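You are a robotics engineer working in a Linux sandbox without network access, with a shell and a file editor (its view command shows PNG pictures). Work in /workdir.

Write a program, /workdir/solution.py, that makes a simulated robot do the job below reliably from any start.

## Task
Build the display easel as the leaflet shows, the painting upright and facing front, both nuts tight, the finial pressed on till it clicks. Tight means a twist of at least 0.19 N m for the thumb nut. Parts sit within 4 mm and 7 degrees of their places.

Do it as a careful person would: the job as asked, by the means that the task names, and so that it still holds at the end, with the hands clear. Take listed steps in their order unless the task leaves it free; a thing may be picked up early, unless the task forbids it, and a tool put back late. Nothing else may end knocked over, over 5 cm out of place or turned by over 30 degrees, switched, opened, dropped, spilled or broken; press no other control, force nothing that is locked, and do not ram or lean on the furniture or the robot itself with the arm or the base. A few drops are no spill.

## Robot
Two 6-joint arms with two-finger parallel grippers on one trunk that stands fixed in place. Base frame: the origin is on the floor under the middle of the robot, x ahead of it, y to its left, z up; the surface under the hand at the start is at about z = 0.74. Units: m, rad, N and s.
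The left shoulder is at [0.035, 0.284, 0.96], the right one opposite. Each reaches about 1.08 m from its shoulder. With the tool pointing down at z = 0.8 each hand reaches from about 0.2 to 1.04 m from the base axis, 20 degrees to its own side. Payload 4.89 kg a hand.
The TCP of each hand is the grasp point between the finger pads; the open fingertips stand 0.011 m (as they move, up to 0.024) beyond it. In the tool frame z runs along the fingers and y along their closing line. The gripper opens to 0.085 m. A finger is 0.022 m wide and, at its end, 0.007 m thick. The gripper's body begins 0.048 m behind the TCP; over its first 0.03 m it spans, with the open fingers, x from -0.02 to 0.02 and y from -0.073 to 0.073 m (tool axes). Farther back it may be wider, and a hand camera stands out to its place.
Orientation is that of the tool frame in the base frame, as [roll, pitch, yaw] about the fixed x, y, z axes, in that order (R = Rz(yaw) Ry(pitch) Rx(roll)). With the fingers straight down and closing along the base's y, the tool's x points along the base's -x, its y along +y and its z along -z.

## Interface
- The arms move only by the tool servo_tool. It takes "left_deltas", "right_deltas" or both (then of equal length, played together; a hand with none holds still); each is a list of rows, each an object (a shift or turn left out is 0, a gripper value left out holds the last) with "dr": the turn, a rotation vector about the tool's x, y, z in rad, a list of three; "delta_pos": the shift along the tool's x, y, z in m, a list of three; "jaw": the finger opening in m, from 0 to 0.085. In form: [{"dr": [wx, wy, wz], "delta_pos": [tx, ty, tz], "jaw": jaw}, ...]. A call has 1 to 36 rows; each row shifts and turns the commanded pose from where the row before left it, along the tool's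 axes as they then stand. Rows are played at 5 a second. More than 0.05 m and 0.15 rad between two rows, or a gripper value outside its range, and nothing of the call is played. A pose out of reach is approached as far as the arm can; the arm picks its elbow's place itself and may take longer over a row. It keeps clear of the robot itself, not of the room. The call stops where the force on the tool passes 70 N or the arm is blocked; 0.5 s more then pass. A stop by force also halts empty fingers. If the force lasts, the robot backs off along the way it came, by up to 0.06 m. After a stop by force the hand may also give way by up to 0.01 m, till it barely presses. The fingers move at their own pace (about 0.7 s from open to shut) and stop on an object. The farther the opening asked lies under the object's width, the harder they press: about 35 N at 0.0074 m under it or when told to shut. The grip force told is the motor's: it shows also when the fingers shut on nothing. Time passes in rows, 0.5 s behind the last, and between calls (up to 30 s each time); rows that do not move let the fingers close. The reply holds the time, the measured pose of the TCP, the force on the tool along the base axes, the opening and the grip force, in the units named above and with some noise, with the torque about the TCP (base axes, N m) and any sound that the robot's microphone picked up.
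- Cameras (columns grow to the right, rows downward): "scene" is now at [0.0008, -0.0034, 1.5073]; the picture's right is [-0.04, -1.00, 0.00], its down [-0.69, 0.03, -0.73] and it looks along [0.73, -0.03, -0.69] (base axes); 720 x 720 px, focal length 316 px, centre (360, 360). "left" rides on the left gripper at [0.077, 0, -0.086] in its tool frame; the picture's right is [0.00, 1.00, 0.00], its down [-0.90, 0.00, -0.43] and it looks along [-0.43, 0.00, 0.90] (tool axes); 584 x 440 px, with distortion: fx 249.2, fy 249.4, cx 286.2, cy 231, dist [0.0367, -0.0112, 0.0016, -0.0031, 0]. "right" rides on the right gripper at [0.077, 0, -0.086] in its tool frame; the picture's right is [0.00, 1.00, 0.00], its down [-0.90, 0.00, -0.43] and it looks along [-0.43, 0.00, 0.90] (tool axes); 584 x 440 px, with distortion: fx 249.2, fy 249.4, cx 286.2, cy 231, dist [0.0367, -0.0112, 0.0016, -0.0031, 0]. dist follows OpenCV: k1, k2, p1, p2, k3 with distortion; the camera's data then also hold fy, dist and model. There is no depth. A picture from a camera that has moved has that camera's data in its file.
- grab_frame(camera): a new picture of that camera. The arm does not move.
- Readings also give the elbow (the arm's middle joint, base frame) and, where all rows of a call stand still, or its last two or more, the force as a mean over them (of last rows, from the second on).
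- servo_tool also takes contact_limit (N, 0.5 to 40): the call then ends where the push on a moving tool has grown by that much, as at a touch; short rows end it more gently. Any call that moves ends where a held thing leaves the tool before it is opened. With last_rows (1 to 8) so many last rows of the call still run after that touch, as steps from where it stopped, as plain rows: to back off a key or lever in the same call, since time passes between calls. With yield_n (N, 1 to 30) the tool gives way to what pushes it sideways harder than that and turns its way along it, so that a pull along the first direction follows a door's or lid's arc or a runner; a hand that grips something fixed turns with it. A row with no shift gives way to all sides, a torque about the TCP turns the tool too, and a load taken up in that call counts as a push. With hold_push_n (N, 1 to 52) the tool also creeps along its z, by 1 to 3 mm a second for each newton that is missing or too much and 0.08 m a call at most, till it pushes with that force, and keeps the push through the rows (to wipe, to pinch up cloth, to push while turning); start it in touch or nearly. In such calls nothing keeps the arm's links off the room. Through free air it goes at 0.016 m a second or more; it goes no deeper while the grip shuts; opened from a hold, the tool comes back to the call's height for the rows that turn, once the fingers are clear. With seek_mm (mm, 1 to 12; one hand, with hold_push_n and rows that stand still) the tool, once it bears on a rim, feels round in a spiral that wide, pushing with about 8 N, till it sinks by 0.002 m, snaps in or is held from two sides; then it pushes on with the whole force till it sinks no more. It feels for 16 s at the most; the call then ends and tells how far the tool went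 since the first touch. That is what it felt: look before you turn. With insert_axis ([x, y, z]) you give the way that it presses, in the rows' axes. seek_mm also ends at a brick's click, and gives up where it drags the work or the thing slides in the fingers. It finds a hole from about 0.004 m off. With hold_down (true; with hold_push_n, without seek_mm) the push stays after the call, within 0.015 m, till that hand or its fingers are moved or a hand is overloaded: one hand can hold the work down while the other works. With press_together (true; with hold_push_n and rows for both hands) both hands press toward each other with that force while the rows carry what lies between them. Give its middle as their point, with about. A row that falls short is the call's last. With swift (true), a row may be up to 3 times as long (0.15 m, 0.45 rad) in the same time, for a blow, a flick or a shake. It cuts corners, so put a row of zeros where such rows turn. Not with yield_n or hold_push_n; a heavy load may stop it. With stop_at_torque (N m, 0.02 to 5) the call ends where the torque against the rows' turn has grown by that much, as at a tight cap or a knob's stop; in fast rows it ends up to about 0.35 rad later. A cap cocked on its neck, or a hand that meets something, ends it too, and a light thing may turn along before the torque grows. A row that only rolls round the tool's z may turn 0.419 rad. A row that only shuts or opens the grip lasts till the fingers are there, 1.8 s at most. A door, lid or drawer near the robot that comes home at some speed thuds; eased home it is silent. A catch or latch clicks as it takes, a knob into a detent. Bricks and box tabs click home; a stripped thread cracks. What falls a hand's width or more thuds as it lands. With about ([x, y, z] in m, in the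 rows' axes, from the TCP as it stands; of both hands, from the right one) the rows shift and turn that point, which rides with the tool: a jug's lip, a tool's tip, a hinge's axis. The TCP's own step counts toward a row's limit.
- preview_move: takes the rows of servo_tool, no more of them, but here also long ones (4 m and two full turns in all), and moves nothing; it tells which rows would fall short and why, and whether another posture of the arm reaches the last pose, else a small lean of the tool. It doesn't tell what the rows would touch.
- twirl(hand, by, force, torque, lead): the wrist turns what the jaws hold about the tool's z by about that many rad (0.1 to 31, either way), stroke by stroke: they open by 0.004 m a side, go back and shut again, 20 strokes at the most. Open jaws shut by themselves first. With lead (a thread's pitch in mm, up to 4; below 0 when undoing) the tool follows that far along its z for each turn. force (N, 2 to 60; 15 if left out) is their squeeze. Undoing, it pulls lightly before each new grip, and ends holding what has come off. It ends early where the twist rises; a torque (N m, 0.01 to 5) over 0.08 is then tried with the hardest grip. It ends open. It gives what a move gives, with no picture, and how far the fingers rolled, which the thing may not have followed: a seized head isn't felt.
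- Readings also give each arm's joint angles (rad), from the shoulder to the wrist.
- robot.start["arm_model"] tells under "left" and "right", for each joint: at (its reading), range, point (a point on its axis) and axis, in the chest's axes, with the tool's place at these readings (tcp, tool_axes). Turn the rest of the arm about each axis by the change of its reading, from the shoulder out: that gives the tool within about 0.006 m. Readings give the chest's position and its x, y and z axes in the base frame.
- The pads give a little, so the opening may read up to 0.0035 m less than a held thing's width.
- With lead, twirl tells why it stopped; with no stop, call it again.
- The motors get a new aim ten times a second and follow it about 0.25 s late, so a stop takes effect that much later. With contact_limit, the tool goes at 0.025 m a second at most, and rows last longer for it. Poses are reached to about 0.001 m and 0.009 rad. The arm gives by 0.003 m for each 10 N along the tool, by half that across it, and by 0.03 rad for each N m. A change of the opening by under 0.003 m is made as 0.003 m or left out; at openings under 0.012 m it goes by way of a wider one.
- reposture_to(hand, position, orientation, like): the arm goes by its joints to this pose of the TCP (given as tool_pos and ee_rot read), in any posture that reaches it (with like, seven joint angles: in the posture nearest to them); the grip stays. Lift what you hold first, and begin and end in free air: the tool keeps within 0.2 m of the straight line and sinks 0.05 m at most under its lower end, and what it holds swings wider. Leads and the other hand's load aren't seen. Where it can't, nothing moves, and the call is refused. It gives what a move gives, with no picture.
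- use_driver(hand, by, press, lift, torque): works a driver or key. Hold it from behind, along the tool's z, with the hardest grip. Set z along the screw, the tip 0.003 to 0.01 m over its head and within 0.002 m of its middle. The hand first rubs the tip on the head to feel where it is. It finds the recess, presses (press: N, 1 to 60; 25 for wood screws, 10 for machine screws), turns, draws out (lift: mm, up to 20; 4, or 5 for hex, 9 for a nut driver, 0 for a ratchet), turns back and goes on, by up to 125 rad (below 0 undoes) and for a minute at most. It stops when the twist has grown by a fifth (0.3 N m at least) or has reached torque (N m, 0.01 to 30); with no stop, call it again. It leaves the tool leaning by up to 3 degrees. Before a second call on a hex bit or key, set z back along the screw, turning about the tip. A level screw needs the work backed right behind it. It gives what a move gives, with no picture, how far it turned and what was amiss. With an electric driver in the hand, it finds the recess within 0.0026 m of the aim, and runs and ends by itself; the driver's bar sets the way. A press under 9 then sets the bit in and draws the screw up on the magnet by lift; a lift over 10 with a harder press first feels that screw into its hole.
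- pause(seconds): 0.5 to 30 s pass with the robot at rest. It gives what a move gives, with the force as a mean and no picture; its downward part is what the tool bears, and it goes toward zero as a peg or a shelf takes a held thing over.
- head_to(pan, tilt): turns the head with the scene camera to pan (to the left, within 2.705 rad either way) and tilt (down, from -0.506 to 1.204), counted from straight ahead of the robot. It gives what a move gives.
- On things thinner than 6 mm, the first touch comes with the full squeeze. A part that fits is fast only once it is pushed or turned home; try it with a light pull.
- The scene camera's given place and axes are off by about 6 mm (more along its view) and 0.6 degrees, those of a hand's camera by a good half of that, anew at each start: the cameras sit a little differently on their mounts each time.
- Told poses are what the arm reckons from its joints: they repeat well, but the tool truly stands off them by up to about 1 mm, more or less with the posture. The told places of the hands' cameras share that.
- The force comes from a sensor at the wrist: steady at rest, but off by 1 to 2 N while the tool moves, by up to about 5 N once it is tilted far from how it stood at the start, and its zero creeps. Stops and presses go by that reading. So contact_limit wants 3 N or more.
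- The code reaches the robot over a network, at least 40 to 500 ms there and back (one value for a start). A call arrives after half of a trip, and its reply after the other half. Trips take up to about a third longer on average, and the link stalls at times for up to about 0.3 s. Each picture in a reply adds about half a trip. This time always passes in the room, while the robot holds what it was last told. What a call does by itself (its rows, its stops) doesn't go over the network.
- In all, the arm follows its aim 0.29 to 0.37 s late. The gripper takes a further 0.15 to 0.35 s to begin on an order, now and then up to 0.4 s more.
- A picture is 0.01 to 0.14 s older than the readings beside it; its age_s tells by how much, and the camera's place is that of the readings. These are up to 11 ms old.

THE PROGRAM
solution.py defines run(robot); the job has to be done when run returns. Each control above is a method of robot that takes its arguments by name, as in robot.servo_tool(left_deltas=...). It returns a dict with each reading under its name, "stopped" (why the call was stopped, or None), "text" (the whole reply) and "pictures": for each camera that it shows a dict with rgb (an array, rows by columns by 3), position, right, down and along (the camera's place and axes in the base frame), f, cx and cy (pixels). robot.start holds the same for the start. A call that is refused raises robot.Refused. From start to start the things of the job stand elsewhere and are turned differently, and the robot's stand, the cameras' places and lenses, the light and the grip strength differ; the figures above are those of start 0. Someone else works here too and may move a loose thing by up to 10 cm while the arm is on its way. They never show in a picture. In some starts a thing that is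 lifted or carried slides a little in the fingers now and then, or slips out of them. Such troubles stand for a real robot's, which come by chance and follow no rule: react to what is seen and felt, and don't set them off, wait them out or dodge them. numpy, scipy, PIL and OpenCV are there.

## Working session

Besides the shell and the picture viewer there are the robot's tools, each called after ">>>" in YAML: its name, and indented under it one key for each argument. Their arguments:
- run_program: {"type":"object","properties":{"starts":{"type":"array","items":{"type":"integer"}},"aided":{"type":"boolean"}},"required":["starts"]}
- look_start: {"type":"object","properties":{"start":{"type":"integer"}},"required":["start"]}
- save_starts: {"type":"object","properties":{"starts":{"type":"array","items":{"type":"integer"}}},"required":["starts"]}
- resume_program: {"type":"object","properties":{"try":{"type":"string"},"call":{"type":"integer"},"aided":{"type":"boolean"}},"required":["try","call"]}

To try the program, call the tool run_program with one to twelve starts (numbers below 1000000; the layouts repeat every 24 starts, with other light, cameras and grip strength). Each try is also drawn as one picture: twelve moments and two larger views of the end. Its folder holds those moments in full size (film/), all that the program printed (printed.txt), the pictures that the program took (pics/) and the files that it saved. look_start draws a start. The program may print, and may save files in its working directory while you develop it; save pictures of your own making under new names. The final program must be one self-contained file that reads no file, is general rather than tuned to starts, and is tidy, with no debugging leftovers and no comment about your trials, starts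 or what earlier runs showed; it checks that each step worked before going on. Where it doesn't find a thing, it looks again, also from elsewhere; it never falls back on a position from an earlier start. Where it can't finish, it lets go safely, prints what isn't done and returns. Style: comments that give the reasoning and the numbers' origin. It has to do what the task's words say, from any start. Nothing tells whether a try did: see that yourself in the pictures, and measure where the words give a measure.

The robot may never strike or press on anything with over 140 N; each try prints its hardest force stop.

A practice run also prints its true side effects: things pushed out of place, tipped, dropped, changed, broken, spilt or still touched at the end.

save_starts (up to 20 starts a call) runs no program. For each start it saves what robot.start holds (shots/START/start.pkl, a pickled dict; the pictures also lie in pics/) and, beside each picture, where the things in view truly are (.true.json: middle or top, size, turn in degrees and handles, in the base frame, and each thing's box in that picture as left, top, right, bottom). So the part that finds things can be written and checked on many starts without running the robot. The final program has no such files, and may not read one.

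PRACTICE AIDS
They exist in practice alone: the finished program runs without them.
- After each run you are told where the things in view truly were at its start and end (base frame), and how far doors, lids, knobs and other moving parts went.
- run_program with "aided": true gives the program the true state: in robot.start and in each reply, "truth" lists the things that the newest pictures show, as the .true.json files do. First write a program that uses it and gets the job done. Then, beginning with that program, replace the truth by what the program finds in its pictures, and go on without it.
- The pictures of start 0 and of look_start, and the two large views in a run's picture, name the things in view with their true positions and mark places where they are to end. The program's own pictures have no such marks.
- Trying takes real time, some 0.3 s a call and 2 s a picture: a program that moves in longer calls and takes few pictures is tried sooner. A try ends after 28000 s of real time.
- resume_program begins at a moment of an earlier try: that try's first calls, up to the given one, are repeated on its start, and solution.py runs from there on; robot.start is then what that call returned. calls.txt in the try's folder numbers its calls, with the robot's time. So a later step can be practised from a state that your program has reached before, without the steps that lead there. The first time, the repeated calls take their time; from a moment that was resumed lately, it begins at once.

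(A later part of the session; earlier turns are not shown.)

View /workdir/dev/a.png

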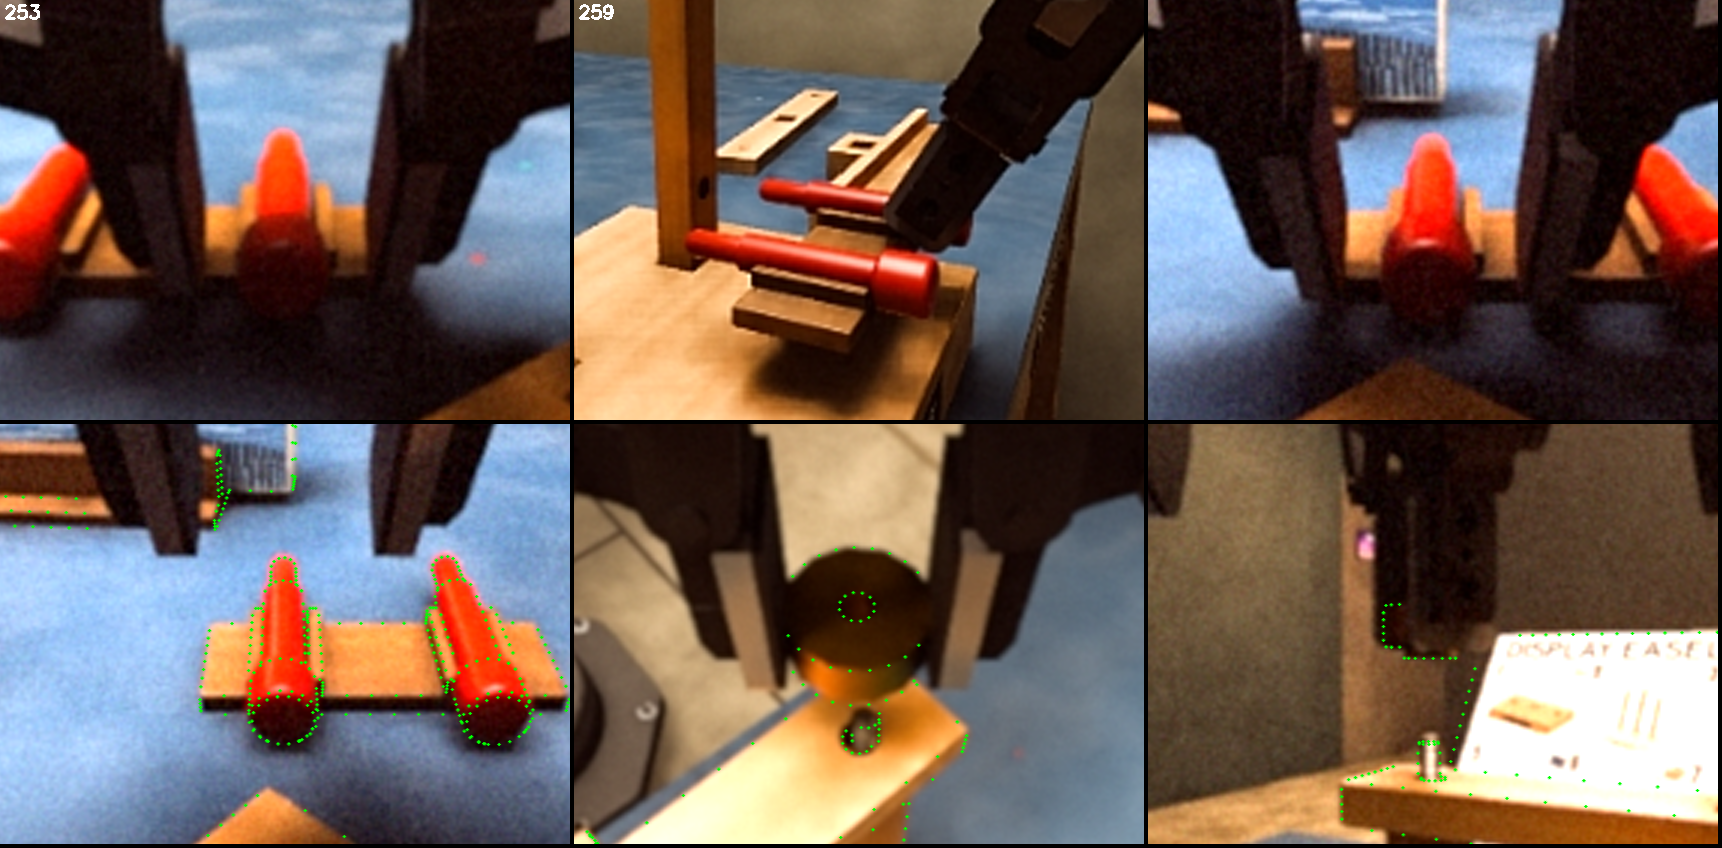

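```bash
cd /workdir; wc -l src/*; cat src/a_geometry.py src/b_parts.py
```

```text
  252 src/a_geometry.py
   64 src/b_parts.py
   92 src/c_arm.py
  183 src/d_vision.py
  140 src/e_find.py
  236 src/f_motion.py
  137 src/g_grasp.py
  202 src/h_table.py
  184 src/i_build.py
  200 src/j_insert.py
   50 src/k_run.py
 1740 total
"""Builds the display easel with two arms.

The base is first turned to face the robot. Each part is then looked at, picked up and held just
off its seat, where both hand cameras measure it against the easel; it is put in, and the result is
checked before the next step. All measuring is done by fitting the parts' edges to the pictures.

Lengths are in mm and angles in degrees, except where the robot's interface is spoken to.
A pose is a 4 x 4 matrix; in the robot's base frame unless another frame is named.
"""
import itertools
from dataclasses import dataclass

import cv2
import numpy as np
from numpy.linalg import inv, norm
from scipy.spatial.transform import Rotation


class Trouble(Exception):
    """A step did not go as planned; it may be tried again."""


class Astray(Trouble):
    """A part has left the fingers, or is not where it was last seen."""

    def __init__(self, part):
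        super().__init__(f'the {part.kind} is not where it should be')
        self.part = part


# ------------------------------------------------------------------------------------------------
# Poses and boxes
# ------------------------------------------------------------------------------------------------

def frame(axes=None, origin=(0, 0, 0)):
    pose = np.eye(4)
    if axes is not None:
        pose[:3, :3] = axes
    pose[:3, 3] = origin
    return pose


def shift(x=0, y=0, z=0):
    return frame(origin=(x, y, z))


def _turn(i, j, angle):
    pose = np.eye(4)
    pose[i, i] = pose[j, j] = np.cos(np.radians(angle))
    pose[j, i] = np.sin(np.radians(angle))
    pose[i, j] = -pose[j, i]
    return pose


def rx(angle):
    return _turn(1, 2, angle)


def ry(angle):
    return _turn(2, 0, angle)


def rz(angle):
    return _turn(0, 1, angle)


def twist(six):
    """The pose for a shift (first three) and a rotation vector (last three)."""
    return frame(Rotation.from_rotvec(six[3:], degrees=True).as_matrix(), six[:3])


def difference(start, end):
    """Shift and rotation vector that lead from one pose to another, in the first one's axes."""
    step = inv(start) @ end
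    return np.r_[step[:3, 3], Rotation.from_matrix(step[:3, :3]).as_rotvec(degrees=True)]


def apply(pose, points):
    return np.asarray(points, float) @ pose[:3, :3].T + pose[:3, 3]


def unit(vectors):
    return vectors / np.maximum(norm(vectors, axis=-1, keepdims=True), 1e-9)


def heading(vector):
    return np.degrees(np.arctan2(vector[1], vector[0]))


CORNERS = np.array(list(itertools.product((-1, 1), repeat=3)))


class Boxes:
    """A set of boxes, each given by the pose of its middle and its half sizes."""

    def __init__(self, poses=(), halves=()):
        self.poses = np.reshape(poses, (-1, 4, 4))
        self.halves = np.reshape(halves, (-1, 3))

    def __add__(self, other):
        return Boxes(np.r_[self.poses, other.poses], np.r_[self.halves, other.halves])

    def moved(self, pose):
        return Boxes(pose @ self.poses, self.halves)

    def corners(self):
        return (np.einsum('nij,nkj->nki', self.poses[:, :3, :3], CORNERS * self.halves[:, None])
                + self.poses[:, None, :3, 3])

    def gap(self, other, far=60):
        """The least distance between two sets, by separating axes; below 0 where they overlap."""
        mine, theirs = self.corners(), other.corners()
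        apart = np.maximum(mine.min(1)[:, None] - theirs.max(1), theirs.min(1) - mine.max(1)[:, None])
        i, j = np.nonzero(apart.max(2) < far)
        if not len(i):
            return far
        a, b = self.poses[i, :3, :3].transpose(0, 2, 1), other.poses[j, :3, :3].transpose(0, 2, 1)
        axes = unit(np.concatenate([a, b, np.cross(a[:, :, None], b[:, None]).reshape(-1, 9, 3)], 1))
        between = self.poses[i, :3, 3] - other.poses[j, :3, 3]
        gaps = (np.abs(axes @ between[..., None])
                - np.abs(axes @ a.transpose(0, 2, 1)) @ self.halves[i, :, None]
                - np.abs(axes @ b.transpose(0, 2, 1)) @ other.halves[j, :, None])[..., 0]
        gaps[norm(axes, axis=2) < 0.5] = -np.inf
        return min(far, gaps.max(1).min())

    def hide(self, eye, points, grow=0.0):
        """Which points are hidden from the eye. The last 2 mm of a sight line do not count, so
        that a part is not hidden by what it rests on."""
        rays = points - eye
        rays = rays - 2 * unit(rays)
        hidden = np.zeros(len(points), bool)
        lengths = norm(rays, axis=1)
        for pose, half in zip(self.poses, self.halves + grow):
            to_box = pose[:3, 3] - eye
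            close = np.flatnonzero(rays @ to_box > lengths * np.sqrt(max(to_box @ to_box - half @ half, 0)))
            start, way = -to_box @ pose[:3, :3], rays[close] @ pose[:3, :3] + 1e-9
            near, far = (-half - start) / way, (half - start) / way
            enter, leave = np.minimum(near, far).max(1), np.maximum(near, far).min(1)
            hidden[close] |= (enter < leave) & (enter < 1) & (enter > 0)
        return hidden


# ------------------------------------------------------------------------------------------------
# Shapes
# ------------------------------------------------------------------------------------------------

def along(length):
    """Where an edge is sampled, as fractions of its length. Short edges are sampled more densely,
    as holes and ends tell the most."""
    count = int(np.ceil(1.4 * np.sqrt(length)))
    return (np.arange(count) + 1) / (count + 1)


class Block:
    """A cuboid, from a range for each axis (one number r stands for -r to r). With a taper, its
    top face is set in by that much on all sides."""

    def __init__(self, x, y, z, pose=np.eye(4), taper=0):
        low, high = np.array([(-r, r) if np.isscalar(r) else r for r in (x, y, z)], float).T
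        self.pose, self.half, self.taper = pose @ shift(*(low + high) / 2), (high - low) / 2, taper
        self.box = Boxes(self.pose, self.half)

    def _half_at(self, height):
        return self.half - self.taper * (height / self.half[2] + 1) / 2 * [1, 1, 0]

    def contains(self, points):
        points = apply(inv(self.pose), points)
        return (np.abs(points) < self._half_at(points[..., 2:])).all(-1)

    def edges(self):
        corners = apply(self.pose, CORNERS * self._half_at(CORNERS[:, 2:] * self.half[2]))
        for a, b in itertools.combinations(range(8), 2):
            if np.abs(CORNERS[a] - CORNERS[b]).sum() == 2:
                start, end = corners[[a, b]]
                for fraction in along(norm(end - start)):
                    yield start + fraction * (end - start), unit(end - start)

    def outline(self, eye):
        return ()


class Round:
    """A body of revolution about its own z, from a list of (height, radius)."""

    def __init__(self, profile, pose=np.eye(4)):
        self.profile, self.pose = np.array(profile, float), pose
        heights, radius = self.profile[:, 0], self.profile[:, 1].max()
        self.box = Block(radius, radius, (heights[0], heights[-1]), pose).box

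    def contains(self, points):
        x, y, z = np.moveaxis(apply(inv(self.pose), points), -1, 0)
        return np.hypot(x, y) < np.interp(z, *self.profile.T, left=0, right=0)

    def edges(self):
        for height, radius in self.profile:
            for angle in np.linspace(0, 360, int(7 * np.sqrt(radius)), endpoint=False):
                point = self.pose @ rz(angle) @ shift(radius, 0, height)
                yield point[:3, 3], point[:3, 1]

    def outline(self, eye):
        """Points where the sight line grazes the curved surface."""
        eye = apply(inv(self.pose), eye)
        heights, radii = self.profile.T
        slopes = np.diff(radii) / np.diff(heights)
        cosines = (radii[:-1] + slopes * (eye[2] - heights[:-1])) / max(norm(eye[:2]), 1e-6)
        angles = np.degrees(np.arccos(np.clip(cosines, -1, 1)))
        for side, k in itertools.product((-1, 1), range(len(angles))):
            turned = self.pose @ rz(heading(eye) + side * angles[k])
            start, end = apply(turned, [(radii[k], 0, heights[k]), (radii[k + 1], 0, heights[k + 1])])
            for fraction in along(norm(end - start)) if abs(cosines[k]) < 1 else ():
                yield start + fraction * (end - start), unit(end - start)
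            # From one cone to the next, the outline runs along the rim between them.
            for angle in np.arange(angles[k - 1] + 5, angles[k], 10) if k else ():
                point = self.pose @ rz(heading(eye) + side * angle) @ shift(radii[k], 0, heights[k])
                yield point[:3, 3], point[:3, 1]


class Shape:
    """Solids less holes, with sample points on the edges that a camera can see."""

    def __init__(self, solids, holes=()):
        self.solids, self.holes = solids, holes
        self.boxes = sum((solid.box for solid in solids), Boxes())
        corners = self.boxes.corners().reshape(-1, 3)
        self.middle = (corners.min(0) + corners.max(0)) / 2
        samples = np.array([sample for body in (*solids, *holes) for sample in body.edges()])
        # Of twelve probes round a true edge, neither none, nor half, nor all lie in the solid.
        share = self._probe(samples).sum(1)
        self.samples = samples[(share > 0) & (share != 6) & (share < 12)]
        scattered = np.random.default_rng(0).uniform(corners.min(0), corners.max(0), (400, 3))
        self.inside = scattered[self.contains(scattered[:, None] + CORNERS).all(1)]

    def contains(self, points):
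        inside = np.any([solid.contains(points) for solid in self.solids], 0)
        for hole in self.holes:
            inside &= ~hole.contains(points)
        return inside

    def _probe(self, samples):
        points, ways = samples[:, 0], samples[:, 1]
        first = unit(np.cross(ways, np.eye(3)[np.abs(ways).argmin(1)]))
        angles = np.radians(np.arange(15, 360, 30))[:, None]
        ring = np.cos(angles) * first[:, None] + np.sin(angles) * np.cross(ways, first)[:, None]
        return self.contains(points[:, None] + 0.2 * ring)

    def seen_from(self, eye):
        """Points and directions of the edges that the shape itself does not hide from the eye."""
        outline = [sample for solid in self.solids for sample in solid.outline(eye)]
        samples = np.r_[self.samples, np.reshape(outline, (-1, 2, 3))]
        steps = np.geomspace(0.8, 80, 16)[:, None]
        sight = samples[:, :1] + steps * unit(eye - samples[:, :1])
        return samples[~self.contains(sight).any(1)].transpose(1, 0, 2)


# ------------------------------------------------------------------------------------------------
# The kit. Sizes were measured in close views of the parts. A part's own axes are those of the
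# easel it ends up in: x to the right, y to the back, z up.
# ------------------------------------------------------------------------------------------------

TABLE = 740          # height of the table's top, as the task gives it
POST_X = 85          # the outer sockets lie this far from the middle one
POST_Y = 25          # and all three this far behind the middle of the base
SOCKET_FLOOR = 8
BASE_TOP = 32
PEG_HOLE = 52        # heights on an upright, from its foot
SHOULDER = 197.6
STUD_TIP = 220
MAST_TOP = 229       # heights on the mast
PIN_TIP = 238
FINIAL_TOP = 28
PEG_HEAD = 53        # from a peg's shoulder to its outer end
LEAN = 10            # of the ledge's floor, and so of the painting

SHAPES = {
    'base': Shape([Block(120, 75, (0, BASE_TOP))],
                  [hole for x in (-POST_X, 0, POST_X) for hole in (
                      Block(10.2, 7.2, (SOCKET_FLOOR, BASE_TOP - 1.5), shift(x, POST_Y)),
                      Block(10.2, 7.2, (BASE_TOP - 1.5, BASE_TOP), shift(x, POST_Y), taper=-1.5))]),
    'upright': Shape([Block(10, 7, (0, SHOULDER)), Round([(SHOULDER, 3), (STUD_TIP, 3)])],
                     [Round([(-7, 4), (7, 4)], shift(z=PEG_HOLE) @ rx(90))]),
    'mast': Shape([Block(10, 7, (0, MAST_TOP - 4)), Block(10, 7, (MAST_TOP - 4, MAST_TOP), taper=3),
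                   Round([(MAST_TOP, 3.5), (PIN_TIP, 3.5)])]),
    'peg': Shape([Round([(-PEG_HEAD, 7), (-52, 7.8), (-40, 7.8), (-39, 7)], rx(-90)),
                  Round([(-39, 5.5), (0, 5.5)], rx(-90)),
                  Round([(0, 3.7), (16.5, 3.7), (17.5, 2.7)], rx(-90))]),
    'ledge': Shape([Block(21, (-7.5, 16), (0, 20)), Block(110, (-16, -7.5), (0, 20)),
                    Block(110, (-36.5, -16), (0, 6)), Block(110, 10.4, (-6, 0), shift(0, -26.2, 9.8) @ rx(-LEAN)),
                    Block(110, (-43, -36.5), (0, 22))], [Block(10.4, 7.4, (0, 20))]),
    'clamp': Shape([Block(21, 16, (8.5, 24)), Block(21, (9, 16), (0, 8.5)), Block(26, (-36, -16), (8.5, 24)),
                    Block(26, (-36, -28.5), (0, 8.5))], [Block(10.4, 7.4, (8.5, 24))]),
    'rail': Shape([Block(105, 15, (0, 12))],
                  [Block(10.6, 7.6, (0, 12))] + [Round([(0, 3.5), (12, 3.5)], shift(x)) for x in (-POST_X, POST_X)]),
    'nut': Shape([Round([(0, 7.5), (3, 7.5)]), Round([(3, 12.8), (14, 12.8)])], [Round([(0, 3), (14, 3)])]),
    'finial': Shape([Round([(0, 10), (10.5, 10)]),
                     Round([(10.5, 10), (14, 11.9), (18, 12.5), (22, 11.9), (25.5, 10), (FINIAL_TOP, 7.4)])]),
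    'painting': Shape([Block(75.5, 8, (0, 101.3))]),
    # Not of the kit: the painting's holder, the pegs' rest and the leaflet.
    'holder': Shape([Block(50, 30, (0, 6)), Block(50, (-18, -10), (6, 23.5)), Block(50, (10, 18), (6, 23.5))]),
    'rest': Shape([Block(45, 16, (0, 6))] + [Block((6, 9), 16, (6, 11), shift(x) @ rz(angle))
                                             for x in (-24, 24) for angle in (0, 180)]),
    'leaflet': Shape([Block(210, (0, 3), (0, 290), rx(-24)), Block(150, (20, 190), (0, 30))]),
    'leaflet edge': Shape([Block(210, 15, (0, 10))]),
}


class Part:
    def __init__(self, kind, pose):
        self.kind, self.shape, self.pose = kind, SHAPES[kind], pose

    @property
    def boxes(self):
        return self.shape.boxes.moved(self.pose)

    @property
    def middle(self):
        return apply(self.pose, self.shape.middle)
```

```bash
cd /workdir; cat src/c_arm.py src/d_vision.py
```

```text
# ------------------------------------------------------------------------------------------------
# The arms' geometry. Lengths and joint ranges are those of robot.start['arm_model']; the right
# arm is the mirror image of the left one.
# ------------------------------------------------------------------------------------------------

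SHOULDER_AXIS = shift(60, 420, 960)
UPPER_ARM, FOREARM, WRIST_SIDE, WRIST_FORE, WRIST_TO_TCP = 425, 392, 134, 100, 242
JOINT_LOW = np.array([-170, -95, 2, -66, 0, -175])      # the fifth joint is kept to one side
JOINT_HIGH = np.array([170, 112, 164, 273, 170, 175])
FLANGE = frame([[-1, 0, 0], [0, 0, -1], [0, -1, 0]])
MIRROR = {'left': np.eye(4), 'right': np.diag([1., -1, 1, 1])}
FULL_OPEN = 85
PAD_HALF = 11


def pointing(yaw=0, tilt=0):
    """Tool axes with the fingers down, then tilted forward and turned to the left."""
    return rz(yaw) @ ry(180 - tilt)


def arm_frames(side, joints):
    """Frames at the shoulder, the elbow, the three wrist joints and the TCP."""
    q0, q1, q2, q3, q4, q5 = joints
    shoulder = SHOULDER_AXIS @ rz(-q0) @ ry(q1)
    elbow = shoulder @ shift(z=UPPER_ARM) @ ry(q2)
    first = elbow @ shift(z=FOREARM) @ ry(-q3)
    second = first @ shift(y=-WRIST_SIDE)
    third = second @ shift(WRIST_FORE) @ rx(q4)
    tcp = third @ ry(q5) @ FLANGE @ shift(z=WRIST_TO_TCP)
    return MIRROR[side] @ np.array([shoulder, elbow, first, second, third, tcp]) @ MIRROR[side]


def solve_joints(side, pose):
    """The joint angles (elbow up) for a pose of the TCP, or None where it is out of reach."""
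    wrist = inv(SHOULDER_AXIS) @ MIRROR[side] @ pose @ MIRROR[side] @ shift(z=-WRIST_TO_TCP)
    radius = norm(wrist[:2, 3])
    if radius < 2 * WRIST_SIDE:
        return None
    q0 = -heading(wrist[:, 3]) - np.degrees(np.arcsin(WRIST_SIDE / radius))
    wrist = rz(q0) @ wrist
    q4 = np.degrees(np.arccos(np.clip(-wrist[1, 2], -1, 1)))
    pitch = np.degrees(np.arctan2(-wrist[0, 2], -wrist[2, 2]))
    x, _, z = wrist[:3, 3] - apply(ry(pitch), (WRIST_FORE, 0, 0))
    cosine = (x * x + z * z - UPPER_ARM ** 2 - FOREARM ** 2) / (2 * UPPER_ARM * FOREARM)
    if abs(cosine) > 1:
        return None
    q2 = np.degrees(np.arccos(cosine))
    q1 = heading((z, x)) - heading((UPPER_ARM + FOREARM * cosine, FOREARM * np.sqrt(1 - cosine ** 2)))
    roll = (ry(pitch) @ rx(q4)).T @ wrist @ FLANGE.T
    return np.array([q0, q1, q2, q1 + q2 - pitch, q4, heading(roll[0, [0, 2]])])


def joint_margin(joints):
    """How far the arm is from a joint's end, from being stretched out and from a straight wrist."""
    if joints is None:
        return -np.inf
    return min((joints - JOINT_LOW).min(), (JOINT_HIGH - joints).min(), joints[2] - 10, joints[4] - 12)


def fingertip(opening):
    """How far the fingertips stand beyond the TCP: they swing on links 57.5 mm long."""
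    return np.sqrt(57.5 ** 2 - (opening / 2 - 5.7) ** 2) - 33


def finger_boxes(opening):
    """Pads, their carriers, and the links behind them, in the tool's frame."""
    inner, tip = opening / 2, fingertip(opening)
    sizes = [(PAD_HALF, (inner, inner + 7.5), (tip - 38, tip)),
             (8, (inner + 7.5, inner + 13), (tip - 50, tip - 5)),
             (13.5, (inner, inner + 30), (tip - 58, tip - 36)),
             (13.5, (20, 58 + opening / 6), (-92, tip - 50)),
             (19.5, (min(inner, 17) - 3, inner + 8), (-75, tip - 48))]
    return sum((Block(*size, rz(angle)).box for size in sizes for angle in (0, 180)), Boxes())


# Palm, round body (as an octagon), the plug on its back, the camera and the camera's stalk.
HAND_BODY = sum((block.box for block in [
    Block(30, 38, (-90, -52)), Block(39, 16, (-320, -80)), Block(16, 39, (-320, -80)),
    Block(39, 16, (-320, -80), rz(45)), Block(16, 39, (-320, -80), rz(45)),
    Block((-55, -30), 20, (-120, -60)), Block(18, 18, (-36, 0), shift(77, 0, -86) @ ry(-25.5)),
    Block((35, 80), 12, (-128, -102))]), Boxes())


def link_boxes(side, joints):
    """Upper arm, forearm and wrist housings."""
    shoulder, elbow, first, second = arm_frames(side, joints)[:4]
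    inward = (-200, 0) if side == 'left' else (0, 200)
    across = (-180, 60) if side == 'left' else (-60, 180)
    return (Block(60, inward, (0, UPPER_ARM + 60), shoulder).box + Block(50, 50, (0, FOREARM), elbow).box
            + Block(45, across, 45, first).box + Block((-60, WRIST_FORE + 45), 45, 45, second).box)


# ------------------------------------------------------------------------------------------------
# Measuring: parts' edges are fitted to pictures
# ------------------------------------------------------------------------------------------------

class View:
    """A picture, the pose of its camera, and the robot's own boxes that may hide things in it."""

    def __init__(self, camera, picture, mount, robot_boxes):
        self.camera, self.robot_boxes = camera, robot_boxes
        axes = Rotation.from_matrix(np.column_stack([picture[k] for k in ('right', 'down', 'along')]))
        self.pose = frame(axes.as_matrix(), 1000 * np.asarray(picture['position'])) @ mount
        self.focal = np.array([picture['f'], picture.get('fy', picture['f'])])
        self.centre = np.array([picture['cx'], picture['cy']])
        self.lens = picture.get('dist', np.zeros(5))
        self.rgb = cv2.GaussianBlur(np.asarray(picture['rgb'], np.float32), (0, 0), 0.6)
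        self.size = np.array(self.rgb.shape[1::-1])

    @property
    def eye(self):
        return self.pose[:3, 3]

    def project(self, points):
        """Pixel places; points outside the lens's field are sent far off the picture."""
        local = apply(inv(self.pose), points)
        x, y = np.moveaxis(local[..., :2] / np.maximum(local[..., 2:], 1e-3), -1, 0)
        k1, k2, p1, p2, k3 = self.lens
        r2 = np.minimum(x * x + y * y, 3.0)
        scale = 1 + r2 * (k1 + r2 * (k2 + r2 * k3))
        bent = np.stack([x * scale + 2 * p1 * x * y + p2 * (r2 + 2 * x * x),
                         y * scale + 2 * p2 * x * y + p1 * (r2 + 2 * y * y)], -1)
        return np.where(r2[..., None] < 3.0, bent * self.focal + self.centre, -1000)

    def covers(self, pixels, border=3):
        return ((pixels > border) & (pixels < self.size - 1 - border)).all(-1)

    def sample(self, pixels, image=None):
        pixels = np.asarray(pixels, np.float32)
        return cv2.remap(self.rgb if image is None else image, pixels[..., 0], pixels[..., 1],
                         cv2.INTER_LINEAR, borderMode=cv2.BORDER_REPLICATE)

    def edges_of(self, part, others):
        """Points and directions of those edges of the part that this picture should show."""
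        points, ways = part.shape.seen_from(apply(inv(part.pose), self.eye))
        points, ways = apply(part.pose, points), ways @ part.pose[:3, :3].T
        keep = self.covers(self.project(points))
        points, ways = points[keep], ways[keep]
        near = sum((other.boxes for other in others if other is not part), Boxes())
        keep = ~(self.robot_boxes.hide(self.eye, points, grow=1.5) | near.hide(self.eye, points))
        keep &= norm(np.cross(ways, unit(points - self.eye)), axis=1) > 0.2     # not seen end on
        return points[keep], ways[keep]

    def filled(self, part):
        """The share of a part's place that shows wood, brass or red, and not the blue table."""
        points = apply(part.pose, part.shape.inside)
        pixels = self.project(points)
        seen = self.covers(pixels) & ~self.robot_boxes.hide(self.eye, points, grow=1.5)
        red, _, blue = self.sample(pixels[None])[0, seen].T
        return (red > 1.1 * blue).mean() if seen.any() else 0

    def edges_near(self, pixels, normals, reach):
        """The strongest colour steps along each normal: their offsets in pixels and their weights."""
        offsets = np.arange(-reach - 1.5, reach + 1.6, 0.5)
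        sideways = np.stack([normals[:, 1], -normals[:, 0]], 1)
        line = pixels[:, None] + offsets[:, None] * normals[:, None]
        colour = np.mean([self.sample(line + s * sideways[:, None]) for s in (-1.2, 0, 1.2)], 0)
        step = norm(colour[:, 2:] - colour[:, :-2], axis=2)
        before, here, after = step[:, :-2], step[:, 1:-1], step[:, 2:]
        strength = np.where((here > before) & (here >= after), here, 0) / np.sqrt(4 * colour[:, 2:-2].mean(2) + 40)
        places = offsets[2:-2] + 0.25 * (after - before) / np.maximum(2 * here - before - after, 1e-6)
        best = np.argsort(-strength, 1)[:, :5]
        strength = np.take_along_axis(strength, best, 1)
        # Grain and wood figure give steps of about 0.2, true edges of 1 and more.
        return np.take_along_axis(places, best, 1), strength ** 2 / (strength ** 2 + 0.6 ** 2)


class Freedom:
    """How far some parts or views may be off together: standard deviations of a shift along, and
    a turn about, the axes of a frame. Without a frame, each item moves in its own axes."""

    def __init__(self, items, spread, axes=None):
        self.items, self.spread, self.axes = list(items), np.array(spread, float), axes
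        self.used = np.zeros(6)     # the correction made so far, in standard deviations

    def effect(self, item, points, pulls):
        """Pixels by which each edge point moves across its edge, per standard deviation."""
        axes = item.pose if self.axes is None else self.axes
        turning = np.radians(np.cross(points - axes[:3, 3], pulls))
        return np.c_[pulls @ axes[:3, :3], turning @ axes[:3, :3]] * self.spread

    def move(self, amount):
        self.used += amount
        for item in self.items:
            axes = item.pose if self.axes is None else self.axes
            item.pose = axes @ twist(amount * self.spread) @ inv(axes) @ item.pose


def lying(part, reach=4.0):
    """The freedom of a loose part on the table. Pegs and the painting can tip a little on their stands."""
    height, tip = (0.3, 0.7) if part.kind in ('peg', 'painting') else (0, 0)
    return Freedom([part], (reach, reach, height, tip, 0, reach), shift(*part.middle) @ rz(heading(part.pose[:, 0])))


class Fit:
    """Moves parts and views, within their freedoms, until the parts' edges lie on the pictures'.

    A random search over each freedom finds the right edges; least squares then settles on them.
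    """

    PIXEL_NOISE = 0.7       # generous, since neighbouring samples of an edge err alike

    def __init__(self, views, parts, freedoms, others=(), search=True):
        self.views, self.parts, self.freedoms = views, parts, freedoms
        self.others = [*parts, *(other for other in others if other not in parts)]
        self.random = np.random.default_rng(0)
        for reach in (20, 8) if search else (5,):
            self._gather(reach)
            step = np.zeros(6 * len(freedoms))
            for index in range(len(freedoms)) if search else ():
                self._search(step, slice(6 * index, 6 * index + 6), reach)
            self._settle(step, (1.5, 1.0) if search else (3.0, 2.0, 1.5, 1.0))
        self._gather(3)
        self._settle(np.zeros(6 * len(freedoms)), (1.0, 0.8, 0.8))

    def _gather(self, reach):
        found = [[np.zeros((0, columns)) for columns in (6 * len(self.freedoms), 3, 5, 5)]]
        self.owners = []
        for view, part in itertools.product(self.views, self.parts):
            points, ways = view.edges_of(part, self.others)
            if not len(points):
                continue
            pixels = view.project(points)
            normals = unit(view.project(points + 0.1 * ways) - pixels) @ [[0, 1], [-1, 0]]
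            pulls = np.stack([((view.project(points + 0.1 * axis) - pixels) * normals).sum(1) * 10
                              for axis in np.eye(3)], 1)
            effects = np.hstack([freedom.effect(part, points, pulls) if part in freedom.items
                                 else -freedom.effect(view, points, pulls) if view in freedom.items
                                 else np.zeros((len(points), 6)) for freedom in self.freedoms])
            found.append([effects, pulls, *view.edges_near(pixels, normals, reach)])
            self.owners += [part] * len(points)
        self.effects, self.pulls, self.places, self.weights = map(np.vstack, zip(*found))
        self.used = np.concatenate([freedom.used for freedom in self.freedoms])

    def _search(self, step, columns, reach):
        rows = np.flatnonzero(np.abs(self.effects[:, columns]).sum(1))
        rows = rows[::1 + len(rows) // 500]
        if not len(rows):
            return
        effects = self.effects[rows, columns]
        places = self.places[rows] - (self.effects[rows] @ step)[:, None]
        grid = np.arange(-reach, reach + 0.1, 0.25)
        best, scatter = np.zeros(6), np.eye(6) * (1.0 if reach > 10 else 0.3)
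        for blur in (3.0, 2.0, 1.5, 1.0, 1.0) if reach > 10 else (1.5, 1.0, 1.0):
            table = (self.weights[rows, None] * np.exp(-0.5 * ((grid[:, None] - places[:, None]) / blur) ** 2)).max(2)
            tries = np.r_[[best], self.random.multivariate_normal(best, scatter, 800)]
            cells = np.clip(np.rint((tries @ effects.T + reach) * 4), 0, len(grid) - 1).astype(int)
            scores = table[np.arange(len(rows)), cells].sum(1) / max(len(rows), 60)
            scores -= 0.004 * ((self.used[columns] + tries) ** 2).sum(1)
            leaders = tries[np.argsort(-scores)[:25]]
            best, scatter = leaders[0], np.cov(leaders.T) + 1e-4 * np.eye(6)
        step[columns] = best

    def _settle(self, step, blurs):
        rows = np.arange(len(self.places))
        for blur in np.repeat(blurs, 2):
            misses = self.places - (self.effects @ step)[:, None]
            support = self.weights * np.exp(-0.5 * (misses / blur) ** 2)
            chosen = support.argmax(1) if len(rows) else rows
            self.support = support[rows, chosen]
            weighted = self.effects.T * self.support / self.PIXEL_NOISE ** 2
            step = np.linalg.solve(weighted @ self.effects + np.eye(len(step)),
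                                   weighted @ self.places[rows, chosen] - self.used)
        for freedom, amount in zip(self.freedoms, step.reshape(-1, 6)):
            freedom.move(amount)

    def agreement(self, part):
        """From 0 to 1: how well the pictures bear out the edges of the part that they should show.
        The worst of the part's three axes counts, or a bar slid along itself would pass."""
        mine = np.array([owner is part for owner in self.owners], bool)
        support, shares = self.support[mine], (unit(self.pulls[mine]) @ part.pose[:3, :3]) ** 2
        overall = support.sum() / max(len(support), 15)
        return ((support @ shares + 3 * overall) / (shares.sum(0) + 3)).min()
```

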